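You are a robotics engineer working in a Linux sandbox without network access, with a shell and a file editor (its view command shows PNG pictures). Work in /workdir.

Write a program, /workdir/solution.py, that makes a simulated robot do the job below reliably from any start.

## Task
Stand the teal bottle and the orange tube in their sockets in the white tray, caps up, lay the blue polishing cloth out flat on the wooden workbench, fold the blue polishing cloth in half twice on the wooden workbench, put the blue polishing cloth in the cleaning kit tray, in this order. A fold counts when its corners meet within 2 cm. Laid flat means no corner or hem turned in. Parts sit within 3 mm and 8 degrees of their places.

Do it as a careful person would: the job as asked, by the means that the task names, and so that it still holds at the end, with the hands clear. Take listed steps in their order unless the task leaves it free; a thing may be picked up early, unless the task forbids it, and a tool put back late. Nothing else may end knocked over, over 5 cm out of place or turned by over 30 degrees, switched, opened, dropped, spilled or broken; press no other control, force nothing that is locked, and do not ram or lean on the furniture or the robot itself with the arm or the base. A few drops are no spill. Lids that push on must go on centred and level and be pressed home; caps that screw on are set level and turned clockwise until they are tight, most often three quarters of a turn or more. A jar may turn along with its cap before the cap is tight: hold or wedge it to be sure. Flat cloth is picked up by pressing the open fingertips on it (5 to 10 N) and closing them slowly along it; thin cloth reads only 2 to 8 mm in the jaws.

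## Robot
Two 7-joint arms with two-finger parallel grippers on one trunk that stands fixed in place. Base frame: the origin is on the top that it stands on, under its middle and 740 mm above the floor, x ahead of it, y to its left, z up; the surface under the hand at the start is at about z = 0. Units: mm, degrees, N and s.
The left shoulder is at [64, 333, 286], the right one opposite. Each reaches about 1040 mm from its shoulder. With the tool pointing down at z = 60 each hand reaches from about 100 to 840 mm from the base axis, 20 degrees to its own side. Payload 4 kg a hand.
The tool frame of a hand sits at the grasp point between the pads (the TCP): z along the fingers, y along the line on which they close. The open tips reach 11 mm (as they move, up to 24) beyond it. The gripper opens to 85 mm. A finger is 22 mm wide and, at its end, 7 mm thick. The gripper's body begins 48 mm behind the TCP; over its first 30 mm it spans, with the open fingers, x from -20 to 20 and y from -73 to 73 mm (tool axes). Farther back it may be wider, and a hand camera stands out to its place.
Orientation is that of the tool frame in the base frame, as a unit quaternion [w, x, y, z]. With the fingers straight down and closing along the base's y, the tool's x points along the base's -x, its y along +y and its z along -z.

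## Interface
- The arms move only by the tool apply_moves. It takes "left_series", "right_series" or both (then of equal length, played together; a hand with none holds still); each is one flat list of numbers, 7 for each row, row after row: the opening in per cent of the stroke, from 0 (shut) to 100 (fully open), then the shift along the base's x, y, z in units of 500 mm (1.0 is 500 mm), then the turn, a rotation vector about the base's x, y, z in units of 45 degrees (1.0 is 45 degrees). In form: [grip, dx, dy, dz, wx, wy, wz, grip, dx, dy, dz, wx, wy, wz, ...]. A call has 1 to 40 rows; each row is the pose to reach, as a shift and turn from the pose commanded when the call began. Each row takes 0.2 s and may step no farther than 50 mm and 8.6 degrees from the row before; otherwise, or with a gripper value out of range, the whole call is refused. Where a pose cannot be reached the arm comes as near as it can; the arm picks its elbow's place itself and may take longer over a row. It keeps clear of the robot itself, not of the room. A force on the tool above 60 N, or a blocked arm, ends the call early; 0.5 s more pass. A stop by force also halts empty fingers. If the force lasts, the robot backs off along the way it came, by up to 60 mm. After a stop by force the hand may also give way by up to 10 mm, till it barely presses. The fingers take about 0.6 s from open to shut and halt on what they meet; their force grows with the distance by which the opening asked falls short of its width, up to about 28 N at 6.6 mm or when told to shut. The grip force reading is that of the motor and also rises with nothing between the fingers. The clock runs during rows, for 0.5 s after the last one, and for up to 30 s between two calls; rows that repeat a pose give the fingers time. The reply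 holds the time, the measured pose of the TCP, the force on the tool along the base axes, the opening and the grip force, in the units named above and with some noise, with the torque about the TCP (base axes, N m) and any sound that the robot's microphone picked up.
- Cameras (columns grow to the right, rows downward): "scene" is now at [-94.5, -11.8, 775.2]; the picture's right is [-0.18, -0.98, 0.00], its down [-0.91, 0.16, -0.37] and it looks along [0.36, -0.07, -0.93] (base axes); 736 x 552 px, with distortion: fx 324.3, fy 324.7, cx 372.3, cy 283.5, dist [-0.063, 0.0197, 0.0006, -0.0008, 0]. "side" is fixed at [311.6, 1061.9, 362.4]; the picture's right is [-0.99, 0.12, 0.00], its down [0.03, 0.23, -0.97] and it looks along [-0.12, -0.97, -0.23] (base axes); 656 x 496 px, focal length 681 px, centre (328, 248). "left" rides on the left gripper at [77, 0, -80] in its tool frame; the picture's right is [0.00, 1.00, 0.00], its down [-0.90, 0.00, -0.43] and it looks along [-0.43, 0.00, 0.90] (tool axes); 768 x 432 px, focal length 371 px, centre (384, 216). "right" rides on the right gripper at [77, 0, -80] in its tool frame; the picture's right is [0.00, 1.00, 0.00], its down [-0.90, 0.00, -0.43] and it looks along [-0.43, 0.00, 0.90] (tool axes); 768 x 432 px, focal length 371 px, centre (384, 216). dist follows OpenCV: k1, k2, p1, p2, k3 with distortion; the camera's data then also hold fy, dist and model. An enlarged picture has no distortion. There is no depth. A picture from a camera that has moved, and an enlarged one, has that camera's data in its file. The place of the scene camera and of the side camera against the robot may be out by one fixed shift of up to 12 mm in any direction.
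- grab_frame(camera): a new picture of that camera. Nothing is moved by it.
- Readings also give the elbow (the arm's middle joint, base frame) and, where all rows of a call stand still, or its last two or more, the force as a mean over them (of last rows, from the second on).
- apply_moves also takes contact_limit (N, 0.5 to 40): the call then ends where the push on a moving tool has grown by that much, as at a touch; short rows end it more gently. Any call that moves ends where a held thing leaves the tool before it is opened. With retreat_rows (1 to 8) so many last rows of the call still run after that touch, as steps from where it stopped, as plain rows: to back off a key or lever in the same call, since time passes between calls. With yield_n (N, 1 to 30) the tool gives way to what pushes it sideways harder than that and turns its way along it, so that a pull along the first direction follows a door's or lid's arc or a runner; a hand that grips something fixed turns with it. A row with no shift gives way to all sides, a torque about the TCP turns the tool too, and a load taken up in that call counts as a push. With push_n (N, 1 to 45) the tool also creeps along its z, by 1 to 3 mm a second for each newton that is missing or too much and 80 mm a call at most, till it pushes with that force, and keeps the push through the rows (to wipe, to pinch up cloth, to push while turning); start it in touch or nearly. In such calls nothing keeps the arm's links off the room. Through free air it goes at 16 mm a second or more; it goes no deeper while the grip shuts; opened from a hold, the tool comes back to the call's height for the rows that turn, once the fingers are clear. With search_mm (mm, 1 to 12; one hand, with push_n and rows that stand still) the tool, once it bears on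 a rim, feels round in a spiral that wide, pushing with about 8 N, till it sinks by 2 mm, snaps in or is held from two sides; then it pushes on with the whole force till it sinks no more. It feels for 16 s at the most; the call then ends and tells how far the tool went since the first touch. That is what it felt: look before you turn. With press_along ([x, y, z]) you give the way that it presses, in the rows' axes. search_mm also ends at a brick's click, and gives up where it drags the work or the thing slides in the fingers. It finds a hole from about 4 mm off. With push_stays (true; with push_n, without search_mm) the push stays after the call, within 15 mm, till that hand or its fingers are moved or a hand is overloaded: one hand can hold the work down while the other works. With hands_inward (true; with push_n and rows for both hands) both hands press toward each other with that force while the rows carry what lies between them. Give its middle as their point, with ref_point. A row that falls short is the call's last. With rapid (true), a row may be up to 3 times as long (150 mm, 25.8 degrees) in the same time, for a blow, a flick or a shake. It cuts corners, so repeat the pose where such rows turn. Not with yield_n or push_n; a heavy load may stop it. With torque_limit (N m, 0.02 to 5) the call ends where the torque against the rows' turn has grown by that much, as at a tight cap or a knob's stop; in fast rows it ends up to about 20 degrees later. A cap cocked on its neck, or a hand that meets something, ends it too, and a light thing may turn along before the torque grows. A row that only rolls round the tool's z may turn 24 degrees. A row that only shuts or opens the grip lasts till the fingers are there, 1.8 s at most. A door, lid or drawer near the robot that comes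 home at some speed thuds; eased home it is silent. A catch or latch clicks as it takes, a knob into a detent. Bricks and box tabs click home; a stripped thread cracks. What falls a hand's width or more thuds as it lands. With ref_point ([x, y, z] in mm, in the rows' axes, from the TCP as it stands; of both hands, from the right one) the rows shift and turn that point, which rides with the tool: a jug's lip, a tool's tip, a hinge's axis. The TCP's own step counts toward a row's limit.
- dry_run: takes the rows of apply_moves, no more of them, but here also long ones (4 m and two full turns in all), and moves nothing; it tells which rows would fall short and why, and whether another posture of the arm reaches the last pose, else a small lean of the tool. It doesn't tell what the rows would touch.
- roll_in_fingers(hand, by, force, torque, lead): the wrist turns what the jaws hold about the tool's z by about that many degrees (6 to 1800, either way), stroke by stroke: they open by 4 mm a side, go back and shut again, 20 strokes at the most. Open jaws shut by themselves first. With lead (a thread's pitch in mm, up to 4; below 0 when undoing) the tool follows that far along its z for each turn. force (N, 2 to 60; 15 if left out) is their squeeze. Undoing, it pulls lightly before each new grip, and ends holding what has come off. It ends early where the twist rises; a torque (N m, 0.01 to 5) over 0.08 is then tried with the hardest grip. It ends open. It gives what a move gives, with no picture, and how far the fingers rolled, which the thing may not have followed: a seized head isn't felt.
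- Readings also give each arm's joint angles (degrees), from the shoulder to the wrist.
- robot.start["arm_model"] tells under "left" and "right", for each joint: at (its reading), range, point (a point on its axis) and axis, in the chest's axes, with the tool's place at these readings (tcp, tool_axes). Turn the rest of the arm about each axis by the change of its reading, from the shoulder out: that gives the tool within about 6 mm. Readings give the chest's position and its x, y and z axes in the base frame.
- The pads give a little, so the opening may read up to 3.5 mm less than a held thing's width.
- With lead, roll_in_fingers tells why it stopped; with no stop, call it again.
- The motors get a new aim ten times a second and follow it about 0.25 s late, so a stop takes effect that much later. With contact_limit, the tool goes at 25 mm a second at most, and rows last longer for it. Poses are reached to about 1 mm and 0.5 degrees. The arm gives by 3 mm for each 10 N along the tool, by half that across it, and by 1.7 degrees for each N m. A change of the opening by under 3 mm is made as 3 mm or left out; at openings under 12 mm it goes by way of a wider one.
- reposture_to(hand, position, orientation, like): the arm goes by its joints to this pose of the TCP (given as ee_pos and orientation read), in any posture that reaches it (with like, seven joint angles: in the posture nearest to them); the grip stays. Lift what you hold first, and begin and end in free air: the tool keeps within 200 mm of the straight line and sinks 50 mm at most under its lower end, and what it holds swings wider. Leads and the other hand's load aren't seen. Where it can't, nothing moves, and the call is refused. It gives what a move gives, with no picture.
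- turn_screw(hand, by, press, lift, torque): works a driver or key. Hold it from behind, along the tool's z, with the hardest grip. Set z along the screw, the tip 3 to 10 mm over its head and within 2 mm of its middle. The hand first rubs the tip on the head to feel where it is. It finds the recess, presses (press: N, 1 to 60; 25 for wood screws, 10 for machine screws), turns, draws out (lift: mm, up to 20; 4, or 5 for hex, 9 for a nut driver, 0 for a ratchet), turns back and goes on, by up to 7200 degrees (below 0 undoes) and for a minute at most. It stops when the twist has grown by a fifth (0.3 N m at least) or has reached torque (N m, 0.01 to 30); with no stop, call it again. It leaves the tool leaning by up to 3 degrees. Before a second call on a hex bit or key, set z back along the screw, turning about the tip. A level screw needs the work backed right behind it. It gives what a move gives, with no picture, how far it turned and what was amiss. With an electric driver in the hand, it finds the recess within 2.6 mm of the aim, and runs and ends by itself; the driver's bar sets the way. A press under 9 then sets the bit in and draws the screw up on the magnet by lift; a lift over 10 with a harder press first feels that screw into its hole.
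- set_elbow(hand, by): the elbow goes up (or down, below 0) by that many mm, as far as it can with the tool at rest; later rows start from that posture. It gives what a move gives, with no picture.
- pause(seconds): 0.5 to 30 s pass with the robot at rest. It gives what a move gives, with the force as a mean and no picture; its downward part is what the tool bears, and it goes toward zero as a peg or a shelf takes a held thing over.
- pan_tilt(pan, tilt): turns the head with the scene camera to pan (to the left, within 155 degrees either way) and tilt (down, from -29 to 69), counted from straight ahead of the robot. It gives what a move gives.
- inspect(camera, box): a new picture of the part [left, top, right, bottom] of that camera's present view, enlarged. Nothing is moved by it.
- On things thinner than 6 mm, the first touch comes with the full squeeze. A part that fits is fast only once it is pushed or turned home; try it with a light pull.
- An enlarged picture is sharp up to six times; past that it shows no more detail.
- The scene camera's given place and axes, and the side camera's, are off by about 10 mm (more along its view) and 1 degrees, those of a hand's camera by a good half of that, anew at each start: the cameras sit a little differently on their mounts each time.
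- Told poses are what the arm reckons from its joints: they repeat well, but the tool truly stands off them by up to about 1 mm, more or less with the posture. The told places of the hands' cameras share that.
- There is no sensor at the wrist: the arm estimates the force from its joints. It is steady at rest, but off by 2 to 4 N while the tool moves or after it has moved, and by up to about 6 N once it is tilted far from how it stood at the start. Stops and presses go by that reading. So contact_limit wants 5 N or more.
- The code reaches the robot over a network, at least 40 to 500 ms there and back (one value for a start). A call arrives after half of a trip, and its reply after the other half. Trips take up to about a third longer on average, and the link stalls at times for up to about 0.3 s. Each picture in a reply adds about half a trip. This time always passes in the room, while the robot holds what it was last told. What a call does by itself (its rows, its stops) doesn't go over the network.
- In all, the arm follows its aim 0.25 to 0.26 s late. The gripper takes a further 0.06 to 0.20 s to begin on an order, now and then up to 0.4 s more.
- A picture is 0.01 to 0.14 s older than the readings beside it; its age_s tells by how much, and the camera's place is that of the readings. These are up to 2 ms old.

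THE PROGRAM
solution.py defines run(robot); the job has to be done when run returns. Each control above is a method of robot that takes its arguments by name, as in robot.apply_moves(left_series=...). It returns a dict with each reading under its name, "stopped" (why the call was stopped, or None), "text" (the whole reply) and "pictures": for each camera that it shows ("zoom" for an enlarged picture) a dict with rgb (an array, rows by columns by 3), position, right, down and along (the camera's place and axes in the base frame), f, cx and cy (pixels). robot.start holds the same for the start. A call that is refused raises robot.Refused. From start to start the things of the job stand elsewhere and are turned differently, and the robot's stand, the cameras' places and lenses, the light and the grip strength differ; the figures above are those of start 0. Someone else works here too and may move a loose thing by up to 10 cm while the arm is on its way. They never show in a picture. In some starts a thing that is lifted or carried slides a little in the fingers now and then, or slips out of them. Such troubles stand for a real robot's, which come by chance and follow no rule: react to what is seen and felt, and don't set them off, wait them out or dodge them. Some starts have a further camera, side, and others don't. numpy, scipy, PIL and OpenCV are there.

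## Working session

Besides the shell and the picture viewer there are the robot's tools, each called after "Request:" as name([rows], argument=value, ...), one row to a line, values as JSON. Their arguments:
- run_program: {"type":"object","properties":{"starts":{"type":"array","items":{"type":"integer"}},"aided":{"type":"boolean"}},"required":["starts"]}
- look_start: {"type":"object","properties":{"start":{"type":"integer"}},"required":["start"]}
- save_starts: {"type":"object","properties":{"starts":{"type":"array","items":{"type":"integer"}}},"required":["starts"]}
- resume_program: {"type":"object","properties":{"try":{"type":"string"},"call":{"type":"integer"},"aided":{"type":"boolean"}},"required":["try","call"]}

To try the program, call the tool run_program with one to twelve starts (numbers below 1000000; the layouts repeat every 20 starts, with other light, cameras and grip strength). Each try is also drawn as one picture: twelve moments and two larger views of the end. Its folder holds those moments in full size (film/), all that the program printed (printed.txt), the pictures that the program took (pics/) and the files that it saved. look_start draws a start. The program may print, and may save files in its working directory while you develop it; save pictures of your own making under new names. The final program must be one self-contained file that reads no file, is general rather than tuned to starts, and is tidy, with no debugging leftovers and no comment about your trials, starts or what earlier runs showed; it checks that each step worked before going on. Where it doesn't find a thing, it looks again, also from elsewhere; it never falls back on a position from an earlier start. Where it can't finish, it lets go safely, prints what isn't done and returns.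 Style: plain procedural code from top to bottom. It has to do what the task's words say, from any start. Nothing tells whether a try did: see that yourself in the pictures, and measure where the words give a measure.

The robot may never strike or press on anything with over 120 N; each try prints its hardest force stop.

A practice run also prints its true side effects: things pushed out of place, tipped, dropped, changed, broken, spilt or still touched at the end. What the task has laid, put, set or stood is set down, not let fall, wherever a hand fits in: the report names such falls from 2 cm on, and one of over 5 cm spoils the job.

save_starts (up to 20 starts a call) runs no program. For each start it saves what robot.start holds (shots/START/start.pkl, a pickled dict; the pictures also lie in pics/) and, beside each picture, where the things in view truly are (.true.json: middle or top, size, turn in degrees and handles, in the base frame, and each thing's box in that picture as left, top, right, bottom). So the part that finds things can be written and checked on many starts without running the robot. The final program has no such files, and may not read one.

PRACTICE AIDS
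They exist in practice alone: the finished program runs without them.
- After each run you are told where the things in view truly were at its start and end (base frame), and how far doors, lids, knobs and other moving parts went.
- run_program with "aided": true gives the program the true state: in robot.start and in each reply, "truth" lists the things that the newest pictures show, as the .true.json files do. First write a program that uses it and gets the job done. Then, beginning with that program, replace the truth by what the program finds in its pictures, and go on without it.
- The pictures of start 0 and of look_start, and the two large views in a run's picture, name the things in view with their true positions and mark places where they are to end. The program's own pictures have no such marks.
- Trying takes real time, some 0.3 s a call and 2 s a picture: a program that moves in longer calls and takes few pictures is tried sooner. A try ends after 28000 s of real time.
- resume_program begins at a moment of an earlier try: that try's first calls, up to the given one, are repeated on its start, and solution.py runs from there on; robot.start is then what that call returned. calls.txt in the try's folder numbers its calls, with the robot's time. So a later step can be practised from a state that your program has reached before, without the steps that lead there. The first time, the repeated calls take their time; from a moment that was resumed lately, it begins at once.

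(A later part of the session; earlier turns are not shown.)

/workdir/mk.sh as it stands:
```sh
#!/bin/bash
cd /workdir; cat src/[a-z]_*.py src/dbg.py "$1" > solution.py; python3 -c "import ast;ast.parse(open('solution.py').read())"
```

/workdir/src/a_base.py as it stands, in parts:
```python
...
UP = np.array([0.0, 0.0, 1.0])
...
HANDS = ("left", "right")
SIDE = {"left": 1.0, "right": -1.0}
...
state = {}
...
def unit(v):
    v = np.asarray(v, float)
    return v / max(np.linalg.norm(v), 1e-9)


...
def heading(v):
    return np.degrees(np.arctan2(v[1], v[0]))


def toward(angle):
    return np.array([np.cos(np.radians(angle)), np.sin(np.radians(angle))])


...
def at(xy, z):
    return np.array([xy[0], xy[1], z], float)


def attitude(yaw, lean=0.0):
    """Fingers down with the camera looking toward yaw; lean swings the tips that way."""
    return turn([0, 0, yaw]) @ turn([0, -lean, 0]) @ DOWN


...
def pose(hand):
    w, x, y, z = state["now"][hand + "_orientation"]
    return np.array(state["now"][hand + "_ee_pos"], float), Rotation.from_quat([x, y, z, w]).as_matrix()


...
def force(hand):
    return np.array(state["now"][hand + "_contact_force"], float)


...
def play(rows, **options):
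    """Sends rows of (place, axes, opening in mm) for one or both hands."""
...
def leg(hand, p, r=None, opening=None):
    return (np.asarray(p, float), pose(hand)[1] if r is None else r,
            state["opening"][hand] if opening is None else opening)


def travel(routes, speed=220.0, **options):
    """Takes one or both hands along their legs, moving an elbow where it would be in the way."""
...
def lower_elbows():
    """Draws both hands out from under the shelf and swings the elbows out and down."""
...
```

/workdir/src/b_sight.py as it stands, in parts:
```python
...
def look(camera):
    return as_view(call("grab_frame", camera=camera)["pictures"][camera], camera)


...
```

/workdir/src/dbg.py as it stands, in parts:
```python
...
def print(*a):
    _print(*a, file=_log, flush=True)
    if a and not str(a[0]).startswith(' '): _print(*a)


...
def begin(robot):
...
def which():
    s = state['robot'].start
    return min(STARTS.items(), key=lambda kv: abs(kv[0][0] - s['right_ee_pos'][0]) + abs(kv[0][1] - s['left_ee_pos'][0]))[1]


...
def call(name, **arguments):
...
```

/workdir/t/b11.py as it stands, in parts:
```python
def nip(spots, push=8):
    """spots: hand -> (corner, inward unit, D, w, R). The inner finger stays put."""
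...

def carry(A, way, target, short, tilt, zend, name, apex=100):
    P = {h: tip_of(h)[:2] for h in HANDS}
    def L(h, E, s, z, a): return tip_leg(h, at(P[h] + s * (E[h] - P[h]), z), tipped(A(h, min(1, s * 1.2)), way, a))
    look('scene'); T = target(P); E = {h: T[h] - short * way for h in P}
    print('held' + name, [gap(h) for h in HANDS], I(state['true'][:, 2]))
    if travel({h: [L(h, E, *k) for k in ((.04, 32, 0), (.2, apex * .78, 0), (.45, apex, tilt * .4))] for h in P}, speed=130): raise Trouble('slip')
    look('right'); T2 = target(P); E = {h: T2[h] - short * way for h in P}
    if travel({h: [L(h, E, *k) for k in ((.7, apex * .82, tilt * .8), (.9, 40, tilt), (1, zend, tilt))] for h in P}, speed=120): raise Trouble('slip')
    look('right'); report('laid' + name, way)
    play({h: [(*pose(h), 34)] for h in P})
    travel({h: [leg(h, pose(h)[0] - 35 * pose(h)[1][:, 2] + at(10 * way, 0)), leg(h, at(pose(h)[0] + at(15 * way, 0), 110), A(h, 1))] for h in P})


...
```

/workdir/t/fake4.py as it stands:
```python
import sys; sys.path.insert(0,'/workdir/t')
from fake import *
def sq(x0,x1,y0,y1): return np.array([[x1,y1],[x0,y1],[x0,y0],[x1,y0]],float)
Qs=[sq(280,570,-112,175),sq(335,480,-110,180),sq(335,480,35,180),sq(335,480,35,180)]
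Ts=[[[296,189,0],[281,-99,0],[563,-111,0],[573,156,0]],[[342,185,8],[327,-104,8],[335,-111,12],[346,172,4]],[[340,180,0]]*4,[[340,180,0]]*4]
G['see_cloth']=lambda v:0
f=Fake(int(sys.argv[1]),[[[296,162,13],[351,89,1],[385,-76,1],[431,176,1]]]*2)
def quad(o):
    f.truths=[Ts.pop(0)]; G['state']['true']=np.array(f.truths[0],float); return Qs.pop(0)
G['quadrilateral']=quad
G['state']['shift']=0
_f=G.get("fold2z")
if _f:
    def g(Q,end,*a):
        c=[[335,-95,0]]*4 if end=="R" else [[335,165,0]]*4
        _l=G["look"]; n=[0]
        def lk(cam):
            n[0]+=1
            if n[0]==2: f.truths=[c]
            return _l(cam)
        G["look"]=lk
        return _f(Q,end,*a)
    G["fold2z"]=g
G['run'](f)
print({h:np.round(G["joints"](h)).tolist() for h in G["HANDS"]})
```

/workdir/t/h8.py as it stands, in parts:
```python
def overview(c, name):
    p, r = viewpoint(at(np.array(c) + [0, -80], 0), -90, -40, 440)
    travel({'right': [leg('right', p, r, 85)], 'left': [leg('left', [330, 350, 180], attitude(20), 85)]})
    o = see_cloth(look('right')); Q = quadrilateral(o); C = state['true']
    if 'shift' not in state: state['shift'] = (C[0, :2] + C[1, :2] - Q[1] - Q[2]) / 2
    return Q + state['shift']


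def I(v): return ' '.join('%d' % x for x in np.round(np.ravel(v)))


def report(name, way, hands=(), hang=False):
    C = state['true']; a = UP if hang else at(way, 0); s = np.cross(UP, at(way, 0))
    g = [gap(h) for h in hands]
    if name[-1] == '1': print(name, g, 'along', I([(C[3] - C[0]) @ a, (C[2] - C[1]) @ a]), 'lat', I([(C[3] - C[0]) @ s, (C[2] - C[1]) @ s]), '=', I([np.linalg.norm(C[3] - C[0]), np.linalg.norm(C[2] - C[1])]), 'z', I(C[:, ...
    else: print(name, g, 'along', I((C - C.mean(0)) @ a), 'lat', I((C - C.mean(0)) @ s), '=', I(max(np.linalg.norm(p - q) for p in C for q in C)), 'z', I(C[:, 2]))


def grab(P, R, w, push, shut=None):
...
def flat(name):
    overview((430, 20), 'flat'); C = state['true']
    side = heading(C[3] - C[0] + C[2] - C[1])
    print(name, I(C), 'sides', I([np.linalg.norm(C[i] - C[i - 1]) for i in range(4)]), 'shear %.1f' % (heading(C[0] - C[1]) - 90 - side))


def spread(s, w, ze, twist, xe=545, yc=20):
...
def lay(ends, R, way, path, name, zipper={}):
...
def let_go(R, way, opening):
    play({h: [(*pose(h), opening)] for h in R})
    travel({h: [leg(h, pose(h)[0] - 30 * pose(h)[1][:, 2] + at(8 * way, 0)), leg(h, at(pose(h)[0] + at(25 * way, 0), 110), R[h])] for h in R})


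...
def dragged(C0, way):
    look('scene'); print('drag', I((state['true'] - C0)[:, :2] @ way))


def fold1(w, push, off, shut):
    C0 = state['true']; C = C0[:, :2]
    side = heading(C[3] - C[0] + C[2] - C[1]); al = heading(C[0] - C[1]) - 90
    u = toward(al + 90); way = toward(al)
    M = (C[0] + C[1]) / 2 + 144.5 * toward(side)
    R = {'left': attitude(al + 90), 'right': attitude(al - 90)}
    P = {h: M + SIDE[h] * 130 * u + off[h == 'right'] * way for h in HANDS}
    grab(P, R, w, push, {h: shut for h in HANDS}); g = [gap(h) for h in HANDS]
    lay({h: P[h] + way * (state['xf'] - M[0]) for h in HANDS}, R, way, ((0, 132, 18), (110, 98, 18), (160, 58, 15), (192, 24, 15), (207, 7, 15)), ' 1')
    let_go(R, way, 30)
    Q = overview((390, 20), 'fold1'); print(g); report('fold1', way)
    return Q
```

View /workdir/v/a.png

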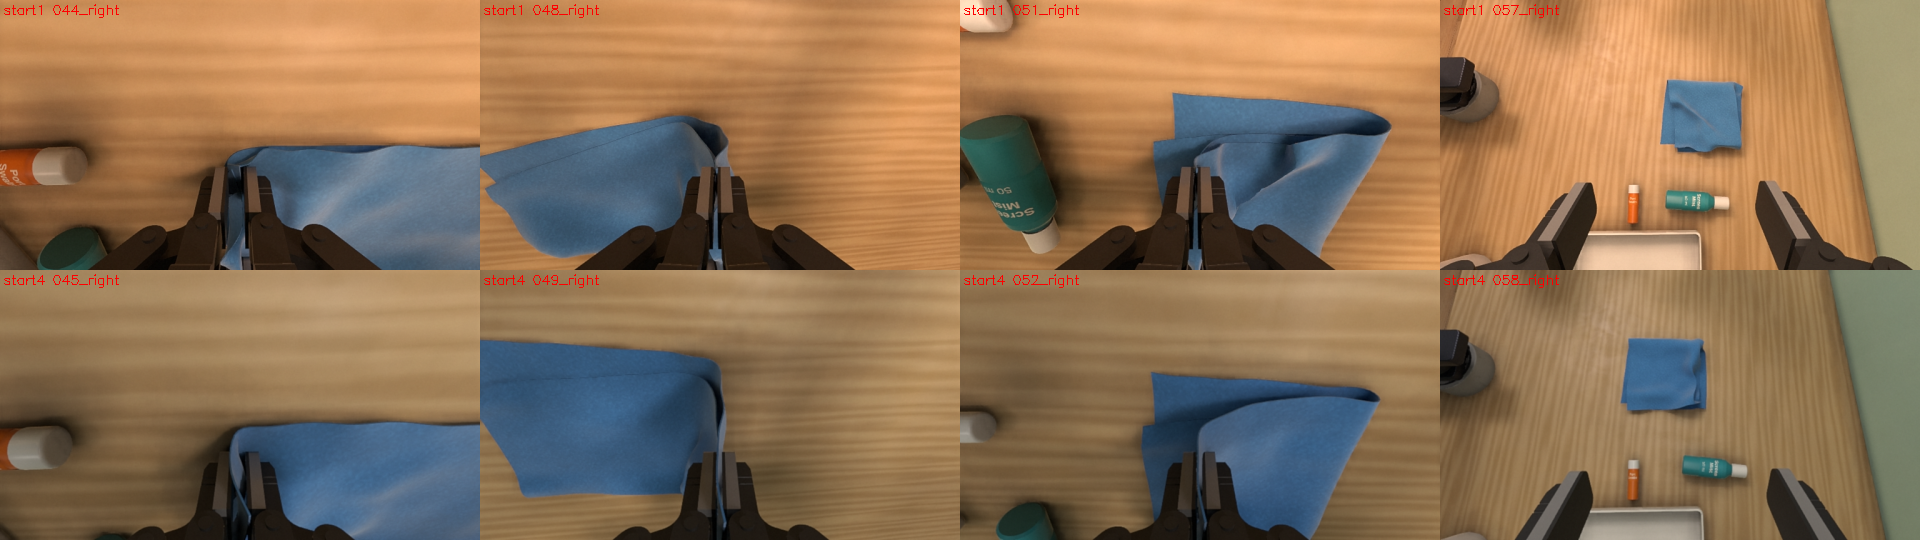

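```bash
cd /workdir && sed -n '/^def fold1/,/^def to_tray/p' t/s6.py; grep -n "PATH\|^NEW\|^OLD" t/s6.py; for k in 2 6 9; do grep -E "^(V|flat|fold1|\[)" runs/024_start$k/printed.txt | cut -c1-110 | head -4; done; grep -h -E "^(V|fold1|hang2|fold2)" runs/023_start*/printed.txt | cut -c1-100 | head -32
```

```text
def fold1(w, push, off):
    C0 = state['true']; C = C0[:, :2]
    side = heading(C[3] - C[0] + C[2] - C[1]); al = heading(C[0] - C[1]) - 90
    u = toward(al + 90); way = toward(al)
    M = (C[0] + C[1]) / 2 + 144.5 * toward(side)
    R = {'left': attitude(al + 90), 'right': attitude(al - 90)}
    P = {h: M + SIDE[h] * 130 * u + off[h == 'right'] * way for h in HANDS}
    grab(P, R, w, push); g = [gap(h) for h in HANDS]
    lay({h: P[h] + way * (450 - M[0]) for h in HANDS}, R, way, ((0, 132, 18), (110, 98, 18), (160, 58, 15), (192, 24, 15), (207, 7, 15)), ' 1')
    let_go(R, way, 30)
    Q = overview((390, 20), 'fold1'); print(g); report('fold1', way)
    return Q


def fold2(Q, w, push, inset):
    C0 = state['true']; C = C0[:, :2]
    way = unit(C[0] + C[3] - C[1] - C[2]); al = heading(way) - 90; n = toward(al)
    R = {'right': attitude(al, 6), 'left': attitude(al + 180, 6)}
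    P = {'left': (Q[0] + Q[3]) / 2 - 18 * n, 'right': C.mean(0) + inset * n}
    travel({'left': [leg('left', [450, 250, 150], attitude(150))], 'right': [leg('right', [330, -100, 170], attitude(-20))]})
    grab(P, R, w, push); dragged(C0, way)
    lay({h: P[h] + way * 75 for h in P}, R, way, ((0, 128, 25), (120, 90, 25), (165, 56, 22), (197, 22, 20), (212, 8, 20)), '2')
    let_go(R, way, 34)
    travel({'left': [leg('left', [450, 300, 150], attitude(110))]})
    Q = overview((390, 20), 'fold2'); report('fold2', way)
    return Q


def to_tray(Q, inset, w, aside, centre):
67:OLD = ((0, 145, 0), (35, 112, 6), (135, 35, 16), (165, 18, 18), (185, 8, 20))
68:NEW = ((0, 135, 25), (120, 98, 25), (170, 60, 22), (205, 22, 20), (220, 8, 20))
V ((76, 9, (-4, -4), 4.5), (72, 14, (5, 5)), (36, 76, 12))
flat 295 190 5 278 -98 7 562 -113 1 571 157 1 sides 278 289 284 270 shear 1.5
[4.8, 4.3]
fold1 [] along -3 -7 lat -10 -6 = 11 10 z 9 7 12 10
V ((76, 9, (-4, -4), 4.5), (72, 14, (7, 7)), (50, 80, 15))
flat 293 186 5 278 -103 8 565 -114 1 572 156 1 sides 281 289 287 270 shear 1.2
[4.3, 3.6]
fold1 [] along -3 -6 lat -10 -4 = 11 8 z 9 9 13 11
V ((76, 9, (-4, -4), 4.5), (72, 14, (9, 9)), (50, 80, 10))
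flat 290 149 1 312 -140 6 575 -123 1 581 147 2 sides 291 290 264 270 shear 2.8
[9.9, 4.5]
fold1 [] along 2 -6 lat -5 -3 = 6 9 z 7 7 1 5
V (45, (72, 10, 20), ('A', 72, 33))
fold1 [] along 4 1 lat -4 -9 = 14 12 z 28 3 11 15
hang2 [2.7, 3.1] along 2 6 -9 0 lat 10 3 2 -14 = 46 z 14 18 3 12
fold2 [] along 9 0 -14 5 lat 9 5 -2 -11 = 27 z 1 3 10 1
V (45, (72, 10, 20), ('B', 68, 32))
fold1 [] along 5 5 lat -15 -17 = 16 17 z 10 8 9 5
hang2 [2.7, 2.4] along 2 4 -6 0 lat 8 4 2 -15 = 39 z 10 12 1 7
fold2 [] along 4 3 -14 7 lat 6 13 3 -22 = 37 z 1 10 8 1
V (45, (72, 16, 32), ('B', 68, 32))
fold1 [] along 3 1 lat -15 -11 = 16 11 z 8 7 10 4
hang2 [2.8, 3.2] along -1 9 -8 0 lat 11 -7 -6 1 = 32 z 11 21 4 12
fold2 [] along 6 3 -10 1 lat 12 -6 -8 2 = 29 z 1 10 14 1
V (45, (72, 16, 32), ('C', 66, 10))
fold1 [] along 5 5 lat -13 -13 = 14 14 z 9 7 10 5
hang2 [3.2, 2.8] along 8 10 -10 -6 lat 23 -8 -15 0 = 55 z 19 21 1 5
fold2 [] along 14 4 -13 -5 lat 26 -4 -19 -3 = 54 z 1 10 15 1
V (25, (72, 16, 32), ('E', 80, 54))
fold1 [] along 9 8 lat -13 -7 = 16 11 z 6 8 11 2
hang2 [3.3, 2.9] along 1 9 -3 -7 lat 20 0 -11 -9 = 68 z 13 21 9 5
fold2 [] along 10 1 -7 -4 lat 16 11 -5 -22 = 40 z 1 7 10 1
V (25, (72, 10, 20), ('C', 66, 10))
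fold1 [] along 5 5 lat -12 -6 = 13 9 z 8 8 12 4
hang2 [2.4, 3.1] along 0 8 -6 -1 lat 15 -11 -5 1 = 61 z 13 21 7 12
fold2 [] along 5 2 -7 0 lat 13 -4 -9 0 = 28 z 1 10 13 1
V (45, (72, 10, 32), ('E', 80, 54))
fold1 [] along 5 1 lat -10 -10 = 12 11 z 10 7 11 5
hang2 [2.9, 3.2] along 7 9 -9 -6 lat 17 4 -3 -18 = 62 z 17 19 1 4
fold2 [] along 14 4 -12 -6 lat 17 5 -4 -18 = 41 z 1 8 11 1
V (45, (72, 10, 32), ('A', 72, 33))
fold1 [] along 50 9 lat -23 -8 = 55 12 z 1 8 9 8
hang2 [2.8, 2.8] along -8 17 -7 -3 lat 18 15 -12 -21 = 53 z 13 38 14 18
fold2 [] along -3 11 -5 -3 lat 16 14 -13 -17 = 34 z 1 6 13 1
```

```bash
cd /workdir && python3 - <<'E'
h=open('t/h8.py').read()
h=h.replace("grab(P, R, w, push, {h: shut for h in HANDS})","grab(P, R, w, push, dict(zip(HANDS, shut)))")
b11=open('t/b11.py').read(); b12=open('t/b12.py').read()
h+=b11[:b11.index('def carry')]+b12[:b12.index('ORDER')]
open('t/h13.py','w').write(h)
E
cat > t/b13.py <<'E'
def unshear(F):
    C = state['true'][:, :2]; d = unit(C[3] - C[1]); a = heading(d) - 90
    nip({'left': (C[3], -d, 40, 56, attitude(a)), 'right': (C[1], d, 40, 56, attitude(a))})
    travel({h: [leg(h, pose(h)[0] + UP * 18)] for h in HANDS})
    P = {h: pose(h)[0] for h in HANDS}
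    s = travel({h: [leg(h, P[h] + SIDE[h] * at(d, 0) * 30)] for h in HANDS}, 20, contact_limit=F)
    call('pause', seconds=2); look('scene'); C = state['true']
    print('pull', str(s)[:30], I([np.linalg.norm(pose(h)[0] - P[h]) for h in HANDS]), 'F', I([force(h)[:2] @ d for h in HANDS]), 'diag', I([np.linalg.norm(C[3] - C[1]), np.linalg.norm(C[2] - C[0])]))
    play({h: [(*pose(h), 40)] for h in HANDS})
    travel({h: [leg(h, at(pose(h)[0], 90))] for h in HANDS})
    flat('unsheared')


def fold2m(Q, w, inset):
    C0 = state['true']; C = C0[:, :2]
    way = unit(C[0] + C[3] - C[1] - C[2]); al = heading(way) - 90; n = toward(al)
    R = {'right': attitude(al, 6), 'left': attitude(al + 180, 6)}
    P = {'left': (Q[0] + Q[3]) / 2 - 18 * n, 'right': C.mean(0) + inset * n}
    travel({'left': [leg('left', [450, 250, 150], attitude(150))], 'right': [leg('right', [330, -100, 170], attitude(-20))]})
    grab(P, R, w, 10); dragged(C0, way)
    lay({h: P[h] + way * 75 for h in P}, R, way, ((0, 128, 25), (120, 90, 25), (165, 56, 22), (197, 22, 20), (212, 8, 20)), '2')
    let_go(R, way, 34)
    travel({'left': [leg('left', [450, 300, 150], attitude(110))]})
    Q = overview((390, 20), 'fold2'); report('fold2', way); state['way2'] = way
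    return Q


ORDER = [0, 1, 2, 4, 5, 6, 7, 8, 9, 10, 11, 12]


def run(robot):
    begin(robot)
    i = ORDER.index(which())
    v = ((6, 14, 24)[i] if i < 3 else 0,
         ((68, 9, (0, 0), (0, 0)), (76, 9, (0, -8), (0, 4.5)), (76, 9, (-4, -4), (4.5, 4.5)), (76, 9, (0, -8), (0, 4.5)))[i // 3],
         ('R', 42, 8, 30, 26) if i < 3 or i == 11 else (66, 18) if i < 9 else ('R', 68, -16, 42, 44))
    print('V', v)
    try:
        lower_elbows(); state['xf'] = 450
        spread(7, 54, 24, 25)
        if v[0]: unshear(v[0])
        Q = fold1(*v[1])
        Q = (fold2m if len(v[2]) == 2 else fold2z)(Q, *v[2])
    except Trouble as e:
        print('TROUBLE', e)
E
cat t/h13.py t/b13.py > t/s13.py; ./mk.sh t/s13.py
sed -i 's/^G\[.see_cloth.\]/if int(sys.argv[1])<3: Qs.insert(0,Qs[0]); Ts.insert(0,Ts[0])\n&/' t/fake4.py
cd /tmp && for k in 0 4 10 ; do python3 /workdir/t/fake4.py $k 2>&1 | tail -2 | cut -c1-140; grep "^  t" log.txt | tail -1 | cut -c1-100; done
```

```text
fold2 [] along 0 0 0 0 lat 0 0 0 0 = 0 z 0 0 0 0
{'left': [-52.0, 73.0, -121.0, 126.0, 57.0, 103.0, 77.0], 'right': [-60.0, 59.0, -109.0, 106.0, 30.0, 66.0, 40.0]}
  t109 r p[ 410 -197  315] g85.0 F[0 0 0] el505 l p[330 350 180] g85.0 F[0 0 0] el413 
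fold2 [] along 0 0 0 0 lat 0 0 0 0 = 0 z 0 0 0 0
{'left': [-52.0, 73.0, -120.0, 126.0, 57.0, 102.0, 77.0], 'right': [-55.0, 65.0, -117.0, 109.0, 39.0, 68.0, 27.0]}
  t90 r p[ 390 -177  315] g85.0 F[0 0 0] el467 l p[330 350 180] g85.0 F[0 0 0] el417 
fold2 [] along 0 0 0 0 lat 0 0 0 0 = 0 z 0 0 0 0
{'left': [-52.0, 73.0, -121.0, 126.0, 57.0, 103.0, 77.0], 'right': [-59.0, 62.0, -112.0, 106.0, 34.0, 68.0, 37.0]}
  t92 r p[ 410 -197  315] g85.0 F[0 0 0] el488 l p[330 350 180] g85.0 F[0 0 0] el414 
```

```bash
cd /workdir && ls && cat t/h13.py && cat t/b13.py
```

```text
kin.py
last.sh
mk.sh
mont.py
pics
runs
shots
solution.py
src
start0
t
v


def overview(c, name):
    p, r = viewpoint(at(np.array(c) + [0, -80], 0), -90, -40, 440)
    travel({'right': [leg('right', p, r, 85)], 'left': [leg('left', [330, 350, 180], attitude(20), 85)]})
    o = see_cloth(look('right')); Q = quadrilateral(o); C = state['true']
    if 'shift' not in state: state['shift'] = (C[0, :2] + C[1, :2] - Q[1] - Q[2]) / 2
    return Q + state['shift']


def I(v): return ' '.join('%d' % x for x in np.round(np.ravel(v)))


def report(name, way, hands=(), hang=False):
    C = state['true']; a = UP if hang else at(way, 0); s = np.cross(UP, at(way, 0))
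    g = [gap(h) for h in hands]
    if name[-1] == '1': print(name, g, 'along', I([(C[3] - C[0]) @ a, (C[2] - C[1]) @ a]), 'lat', I([(C[3] - C[0]) @ s, (C[2] - C[1]) @ s]), '=', I([np.linalg.norm(C[3] - C[0]), np.linalg.norm(C[2] - C[1])]), 'z', I(C[:, 2]))
    else: print(name, g, 'along', I((C - C.mean(0)) @ a), 'lat', I((C - C.mean(0)) @ s), '=', I(max(np.linalg.norm(p - q) for p in C for q in C)), 'z', I(C[:, 2]))


def grab(P, R, w, push, shut=None):
    shut = shut or {h: 0 for h in P}
    for attempt in range(2):
        travel({h: [tip_leg(h, at(P[h], 60), R[h], w), tip_leg(h, at(P[h], 7 + 11 * abs(R[h][2, 0])), R[h], w)] for h in P})
        play({h: [(*pose(h), o) for o in [w] * 4 + [w * .7, max(w * .4, shut[h] + 13)] + [shut[h]] * 3] for h in P}, push_n=push)
        if all(gap(h) > 1.3 for h in P): return
        print('missed', [gap(h) for h in P])
        play({h: [(*pose(h), o) for o in (12, w * .6, w + 2)] for h in P}, push_n=5)
        w += 6
    raise Trouble('no grip')


def flat(name):
    overview((430, 20), 'flat'); C = state['true']
    side = heading(C[3] - C[0] + C[2] - C[1])
    print(name, I(C), 'sides', I([np.linalg.norm(C[i] - C[i - 1]) for i in range(4)]), 'shear %.1f' % (heading(C[0] - C[1]) - 90 - side))


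def spread(s, w, ze, twist, xe=545, yc=20):
    look('scene'); C = state['true']
    k = twist / 45
    spot = C[2, :2] + (4.95 + 3 * k) * toward(47) + (4.95 + 5 * k) * toward(137)
    grab({'left': C[3, :2] + s * toward(-138), 'right': spot}, {'left': attitude(-48), 'right': attitude(2 - twist)}, w, 8)
    hw = {'left': 150 - (s + w / 2) * 0.707 - 1, 'right': 150 - (s + w / 2) * 0.707 - 1 - 10 * k}
    X = np.array([1., 0]); dx = {'left': 0, 'right': 10 * k}
    R = {'left': attitude(-45), 'right': attitude(45 - twist)}
    if travel({h: [leg(h, at(pose(h)[0], 110)), tip_leg(h, [320, yc + SIDE[h] * hw[h], 200], tipped(R[h], X, 20)), tip_leg(h, [200, yc + SIDE[h] * hw[h], 282], tipped(R[h], X, 38))] for h in HANDS}, speed=150): raise Trouble('slip')
    travel({h: [tip_leg(h, [x + dx[h], yc + SIDE[h] * hw[h], z], tipped(R[h], X, a)) for x, z, a in ((295, 238, 26), (470, 62, 8), (xe - 20, ze + 2, 0), (xe, ze, 0))] for h in HANDS}, speed=130)
    play({h: [(*pose(h), 40)] for h in HANDS})
    travel({h: [leg(h, at(pose(h)[0], 80))] for h in HANDS})
    flat('flat')


def lay(ends, R, way, path, name, zipper={}):
    total = path[-1][0]
    def L(h, i):
        s, z, a = path[i]
        return tip_leg(h, at(ends[h] + (s - total) * way, z + zipper.get(h, 0) * (1, 1, .4, 0, 0)[i]), tipped(R[h], way, a))
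    lift = {h: [tip_leg(h, at(tip_of(h), path[0][1] + 5), R[h]), L(h, 0)] for h in ends}
    if travel(lift, speed=140): raise Trouble('slip')
    if name[0] != ' ':
        look('scene'); report('hang' + name, way, ends, True); look('right')
    travel({h: [L(h, i) for i in range(1, len(path))] for h in ends}, speed=110)


def let_go(R, way, opening):
    play({h: [(*pose(h), opening)] for h in R})
    travel({h: [leg(h, pose(h)[0] - 30 * pose(h)[1][:, 2] + at(8 * way, 0)), leg(h, at(pose(h)[0] + at(25 * way, 0), 110), R[h])] for h in R})


OLD = ((0, 145, 0), (35, 112, 6), (135, 35, 16), (165, 18, 18), (185, 8, 20))
NEW = ((0, 135, 25), (120, 98, 25), (170, 60, 22), (205, 22, 20), (220, 8, 20))


def dragged(C0, way):
    look('scene'); print('drag', I((state['true'] - C0)[:, :2] @ way))


def fold1(w, push, off, shut):
    C0 = state['true']; C = C0[:, :2]
    side = heading(C[3] - C[0] + C[2] - C[1]); al = heading(C[0] - C[1]) - 90
    u = toward(al + 90); way = toward(al)
    M = (C[0] + C[1]) / 2 + 144.5 * toward(side)
    R = {'left': attitude(al + 90), 'right': attitude(al - 90)}
    P = {h: M + SIDE[h] * 130 * u + off[h == 'right'] * way for h in HANDS}
    grab(P, R, w, push, dict(zip(HANDS, shut))); g = [gap(h) for h in HANDS]
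    lay({h: P[h] + way * (state['xf'] - M[0]) for h in HANDS}, R, way, ((0, 132, 18), (110, 98, 18), (160, 58, 15), (192, 24, 15), (207, 7, 15)), ' 1')
    let_go(R, way, 30)
    Q = overview((390, 20), 'fold1'); print(g); report('fold1', way)
    return Q


def nip(spots, push=8):
    """spots: hand -> (corner, inward unit, D, w, R). The inner finger stays put."""
    def row(h, o):
        c, d, D, w, r = spots[h]
        return at(c + (D - o / 2) * d, 0)
    W = {h: spots[h][3] for h in spots}; R = {h: spots[h][4] for h in spots}
    travel({h: [tip_leg(h, row(h, W[h]) + 60 * UP, R[h], W[h]), tip_leg(h, row(h, W[h]) + (7 + 11 * abs(R[h][2, 0])) * UP, R[h], W[h])] for h in spots})
    base = {h: pose(h) for h in spots}
    F = [1, 1, 1, 1, .8, .6, .4, .24, 0, 0, 0]; G = [1, 1, 1, .8, .6, .4, .24, .04, .04, .04, .04]
    play({h: [(base[h][0] + row(h, g * W[h]) - row(h, W[h]), base[h][1], f * W[h]) for f, g in zip(F, G)] for h in spots}, push_n=push)
    if any(gap(h) < 1.3 for h in spots): raise Trouble('no grip %s' % [gap(h) for h in spots])


def fold2z(Q, end, D, off, zend, short, side=15, zturn=88, push=9):
    C = state['true'][:, :2]
    mov, sta = ([1, 2], [0, 3]) if end == 'R' else ([0, 3], [1, 2])
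    way = unit(C[sta].sum(0) - C[mov].sum(0)); n = toward(heading(way * np.sign(way[1])) - 90); al = heading(n)
    k0 = Q[3] if end == 'R' else Q[0]
    R = {'right': attitude(al, 6), 'left': attitude(al + 180, 6)}; w = D + off
    lip = min(C[mov] @ way); inner = max(C[mov] @ n)
    P = {'right': (lip + D - w / 2) * way + (inner + side) * n, 'left': k0 + (D - w / 2) * way - 20 * n}
    lat = np.mean(C[mov] @ n) - P['right'] @ n; apart = (P['left'] - P['right']) @ n
    travel({'left': [leg('left', [470, 200, 150], attitude(150))], 'right': [leg('right', [330, -60, 170], attitude(-20))]})
    C0 = state['true']; grab(P, R, w, push); look('right')
    print(end, 'held', gap('right'), gap('left'), 'apart %d' % apart, 'moved', I((state['true'] - C0)[:, :2] @ way), 'z', I(state['true'][:, 2]))
    way = np.array([0, np.sign(way[1])]); n = np.array([1., 0]); R = {'right': attitude(0, 6), 'left': attitude(180, 6)}
    S = np.array([350., -120 if end == 'R' else 190])
    def L(h, o, z, a, n=n): return tip_leg(h, at(o + (h == "left") * apart * n, z), tipped(R[h], np.array([0, SIDE[h]]), a))
    t = tip_of('right')[:2]
    if travel({h: [L(h, t + 25 * way, 90, 0), L(h, (t + S) / 2 + 40 * way, 200, 20), L(h, S, 275, 36)] for h in HANDS}, speed=150): raise Trouble('slip')
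    look('scene'); C = state['true']; print('hang', I(C[sta[1]] - C[sta[0]]), 'z', I(C[:, 2]))
    if travel({h: [L(h, S + s * way, z, a) for s, z, a in ((95, 232, 28), (190, 135, 14), (222, zturn, 6))] for h in HANDS}, speed=130): raise Trouble('slip')
    look('right'); C = state['true']; T = C[sta, :2].mean(0); print('half', I(C[sta[1]] - C[sta[0]]), 'at', I(T), 'z', I(C[:, 2]))
    E = T + short * way - lat * n; t = tip_of('right')[:2]
    if travel({h: [L(h, t + s * (E - t), z, a) for s, z, a in ((.3, 92, 0), (.65, 72, 0), (.9, zend + 14, 0), (1, zend, 0))] for h in HANDS}, speed=110): raise Trouble('slip')
    look('right'); print('shift', I(state['true'][sta, :2].mean(0) - T)); report('laid2', way)
    play({h: [(*pose(h), 40)] for h in HANDS})
    travel({h: [leg(h, at(pose(h)[0], 120), R[h])] for h in HANDS})
    travel({'left': [leg('left', [450, 300, 150], attitude(110))]})
    Q = overview((410, 0), 'fold2'); report('fold2', way); state['way2'] = -way
    return Q


def unshear(F):
    C = state['true'][:, :2]; d = unit(C[3] - C[1]); a = heading(d) - 90
    nip({'left': (C[3], -d, 40, 56, attitude(a)), 'right': (C[1], d, 40, 56, attitude(a))})
    travel({h: [leg(h, pose(h)[0] + UP * 18)] for h in HANDS})
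    P = {h: pose(h)[0] for h in HANDS}
    s = travel({h: [leg(h, P[h] + SIDE[h] * at(d, 0) * 30)] for h in HANDS}, 20, contact_limit=F)
    call('pause', seconds=2); look('scene'); C = state['true']
    print('pull', str(s)[:30], I([np.linalg.norm(pose(h)[0] - P[h]) for h in HANDS]), 'F', I([force(h)[:2] @ d for h in HANDS]), 'diag', I([np.linalg.norm(C[3] - C[1]), np.linalg.norm(C[2] - C[0])]))
    play({h: [(*pose(h), 40)] for h in HANDS})
    travel({h: [leg(h, at(pose(h)[0], 90))] for h in HANDS})
    flat('unsheared')


def fold2m(Q, w, inset):
    C0 = state['true']; C = C0[:, :2]
    way = unit(C[0] + C[3] - C[1] - C[2]); al = heading(way) - 90; n = toward(al)
    R = {'right': attitude(al, 6), 'left': attitude(al + 180, 6)}
    P = {'left': (Q[0] + Q[3]) / 2 - 18 * n, 'right': C.mean(0) + inset * n}
    travel({'left': [leg('left', [450, 250, 150], attitude(150))], 'right': [leg('right', [330, -100, 170], attitude(-20))]})
    grab(P, R, w, 10); dragged(C0, way)
    lay({h: P[h] + way * 75 for h in P}, R, way, ((0, 128, 25), (120, 90, 25), (165, 56, 22), (197, 22, 20), (212, 8, 20)), '2')
    let_go(R, way, 34)
    travel({'left': [leg('left', [450, 300, 150], attitude(110))]})
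    Q = overview((390, 20), 'fold2'); report('fold2', way); state['way2'] = way
    return Q


ORDER = [0, 1, 2, 4, 5, 6, 7, 8, 9, 10, 11, 12]


def run(robot):
    begin(robot)
    i = ORDER.index(which())
    v = ((6, 14, 24)[i] if i < 3 else 0,
         ((68, 9, (0, 0), (0, 0)), (76, 9, (0, -8), (0, 4.5)), (76, 9, (-4, -4), (4.5, 4.5)), (76, 9, (0, -8), (0, 4.5)))[i // 3],
         ('R', 42, 8, 30, 26) if i < 3 or i == 11 else (66, 18) if i < 9 else ('R', 68, -16, 42, 44))
    print('V', v)
    try:
        lower_elbows(); state['xf'] = 450
        spread(7, 54, 24, 25)
        if v[0]: unshear(v[0])
        Q = fold1(*v[1])
        Q = (fold2m if len(v[2]) == 2 else fold2z)(Q, *v[2])
    except Trouble as e:
        print('TROUBLE', e)
```

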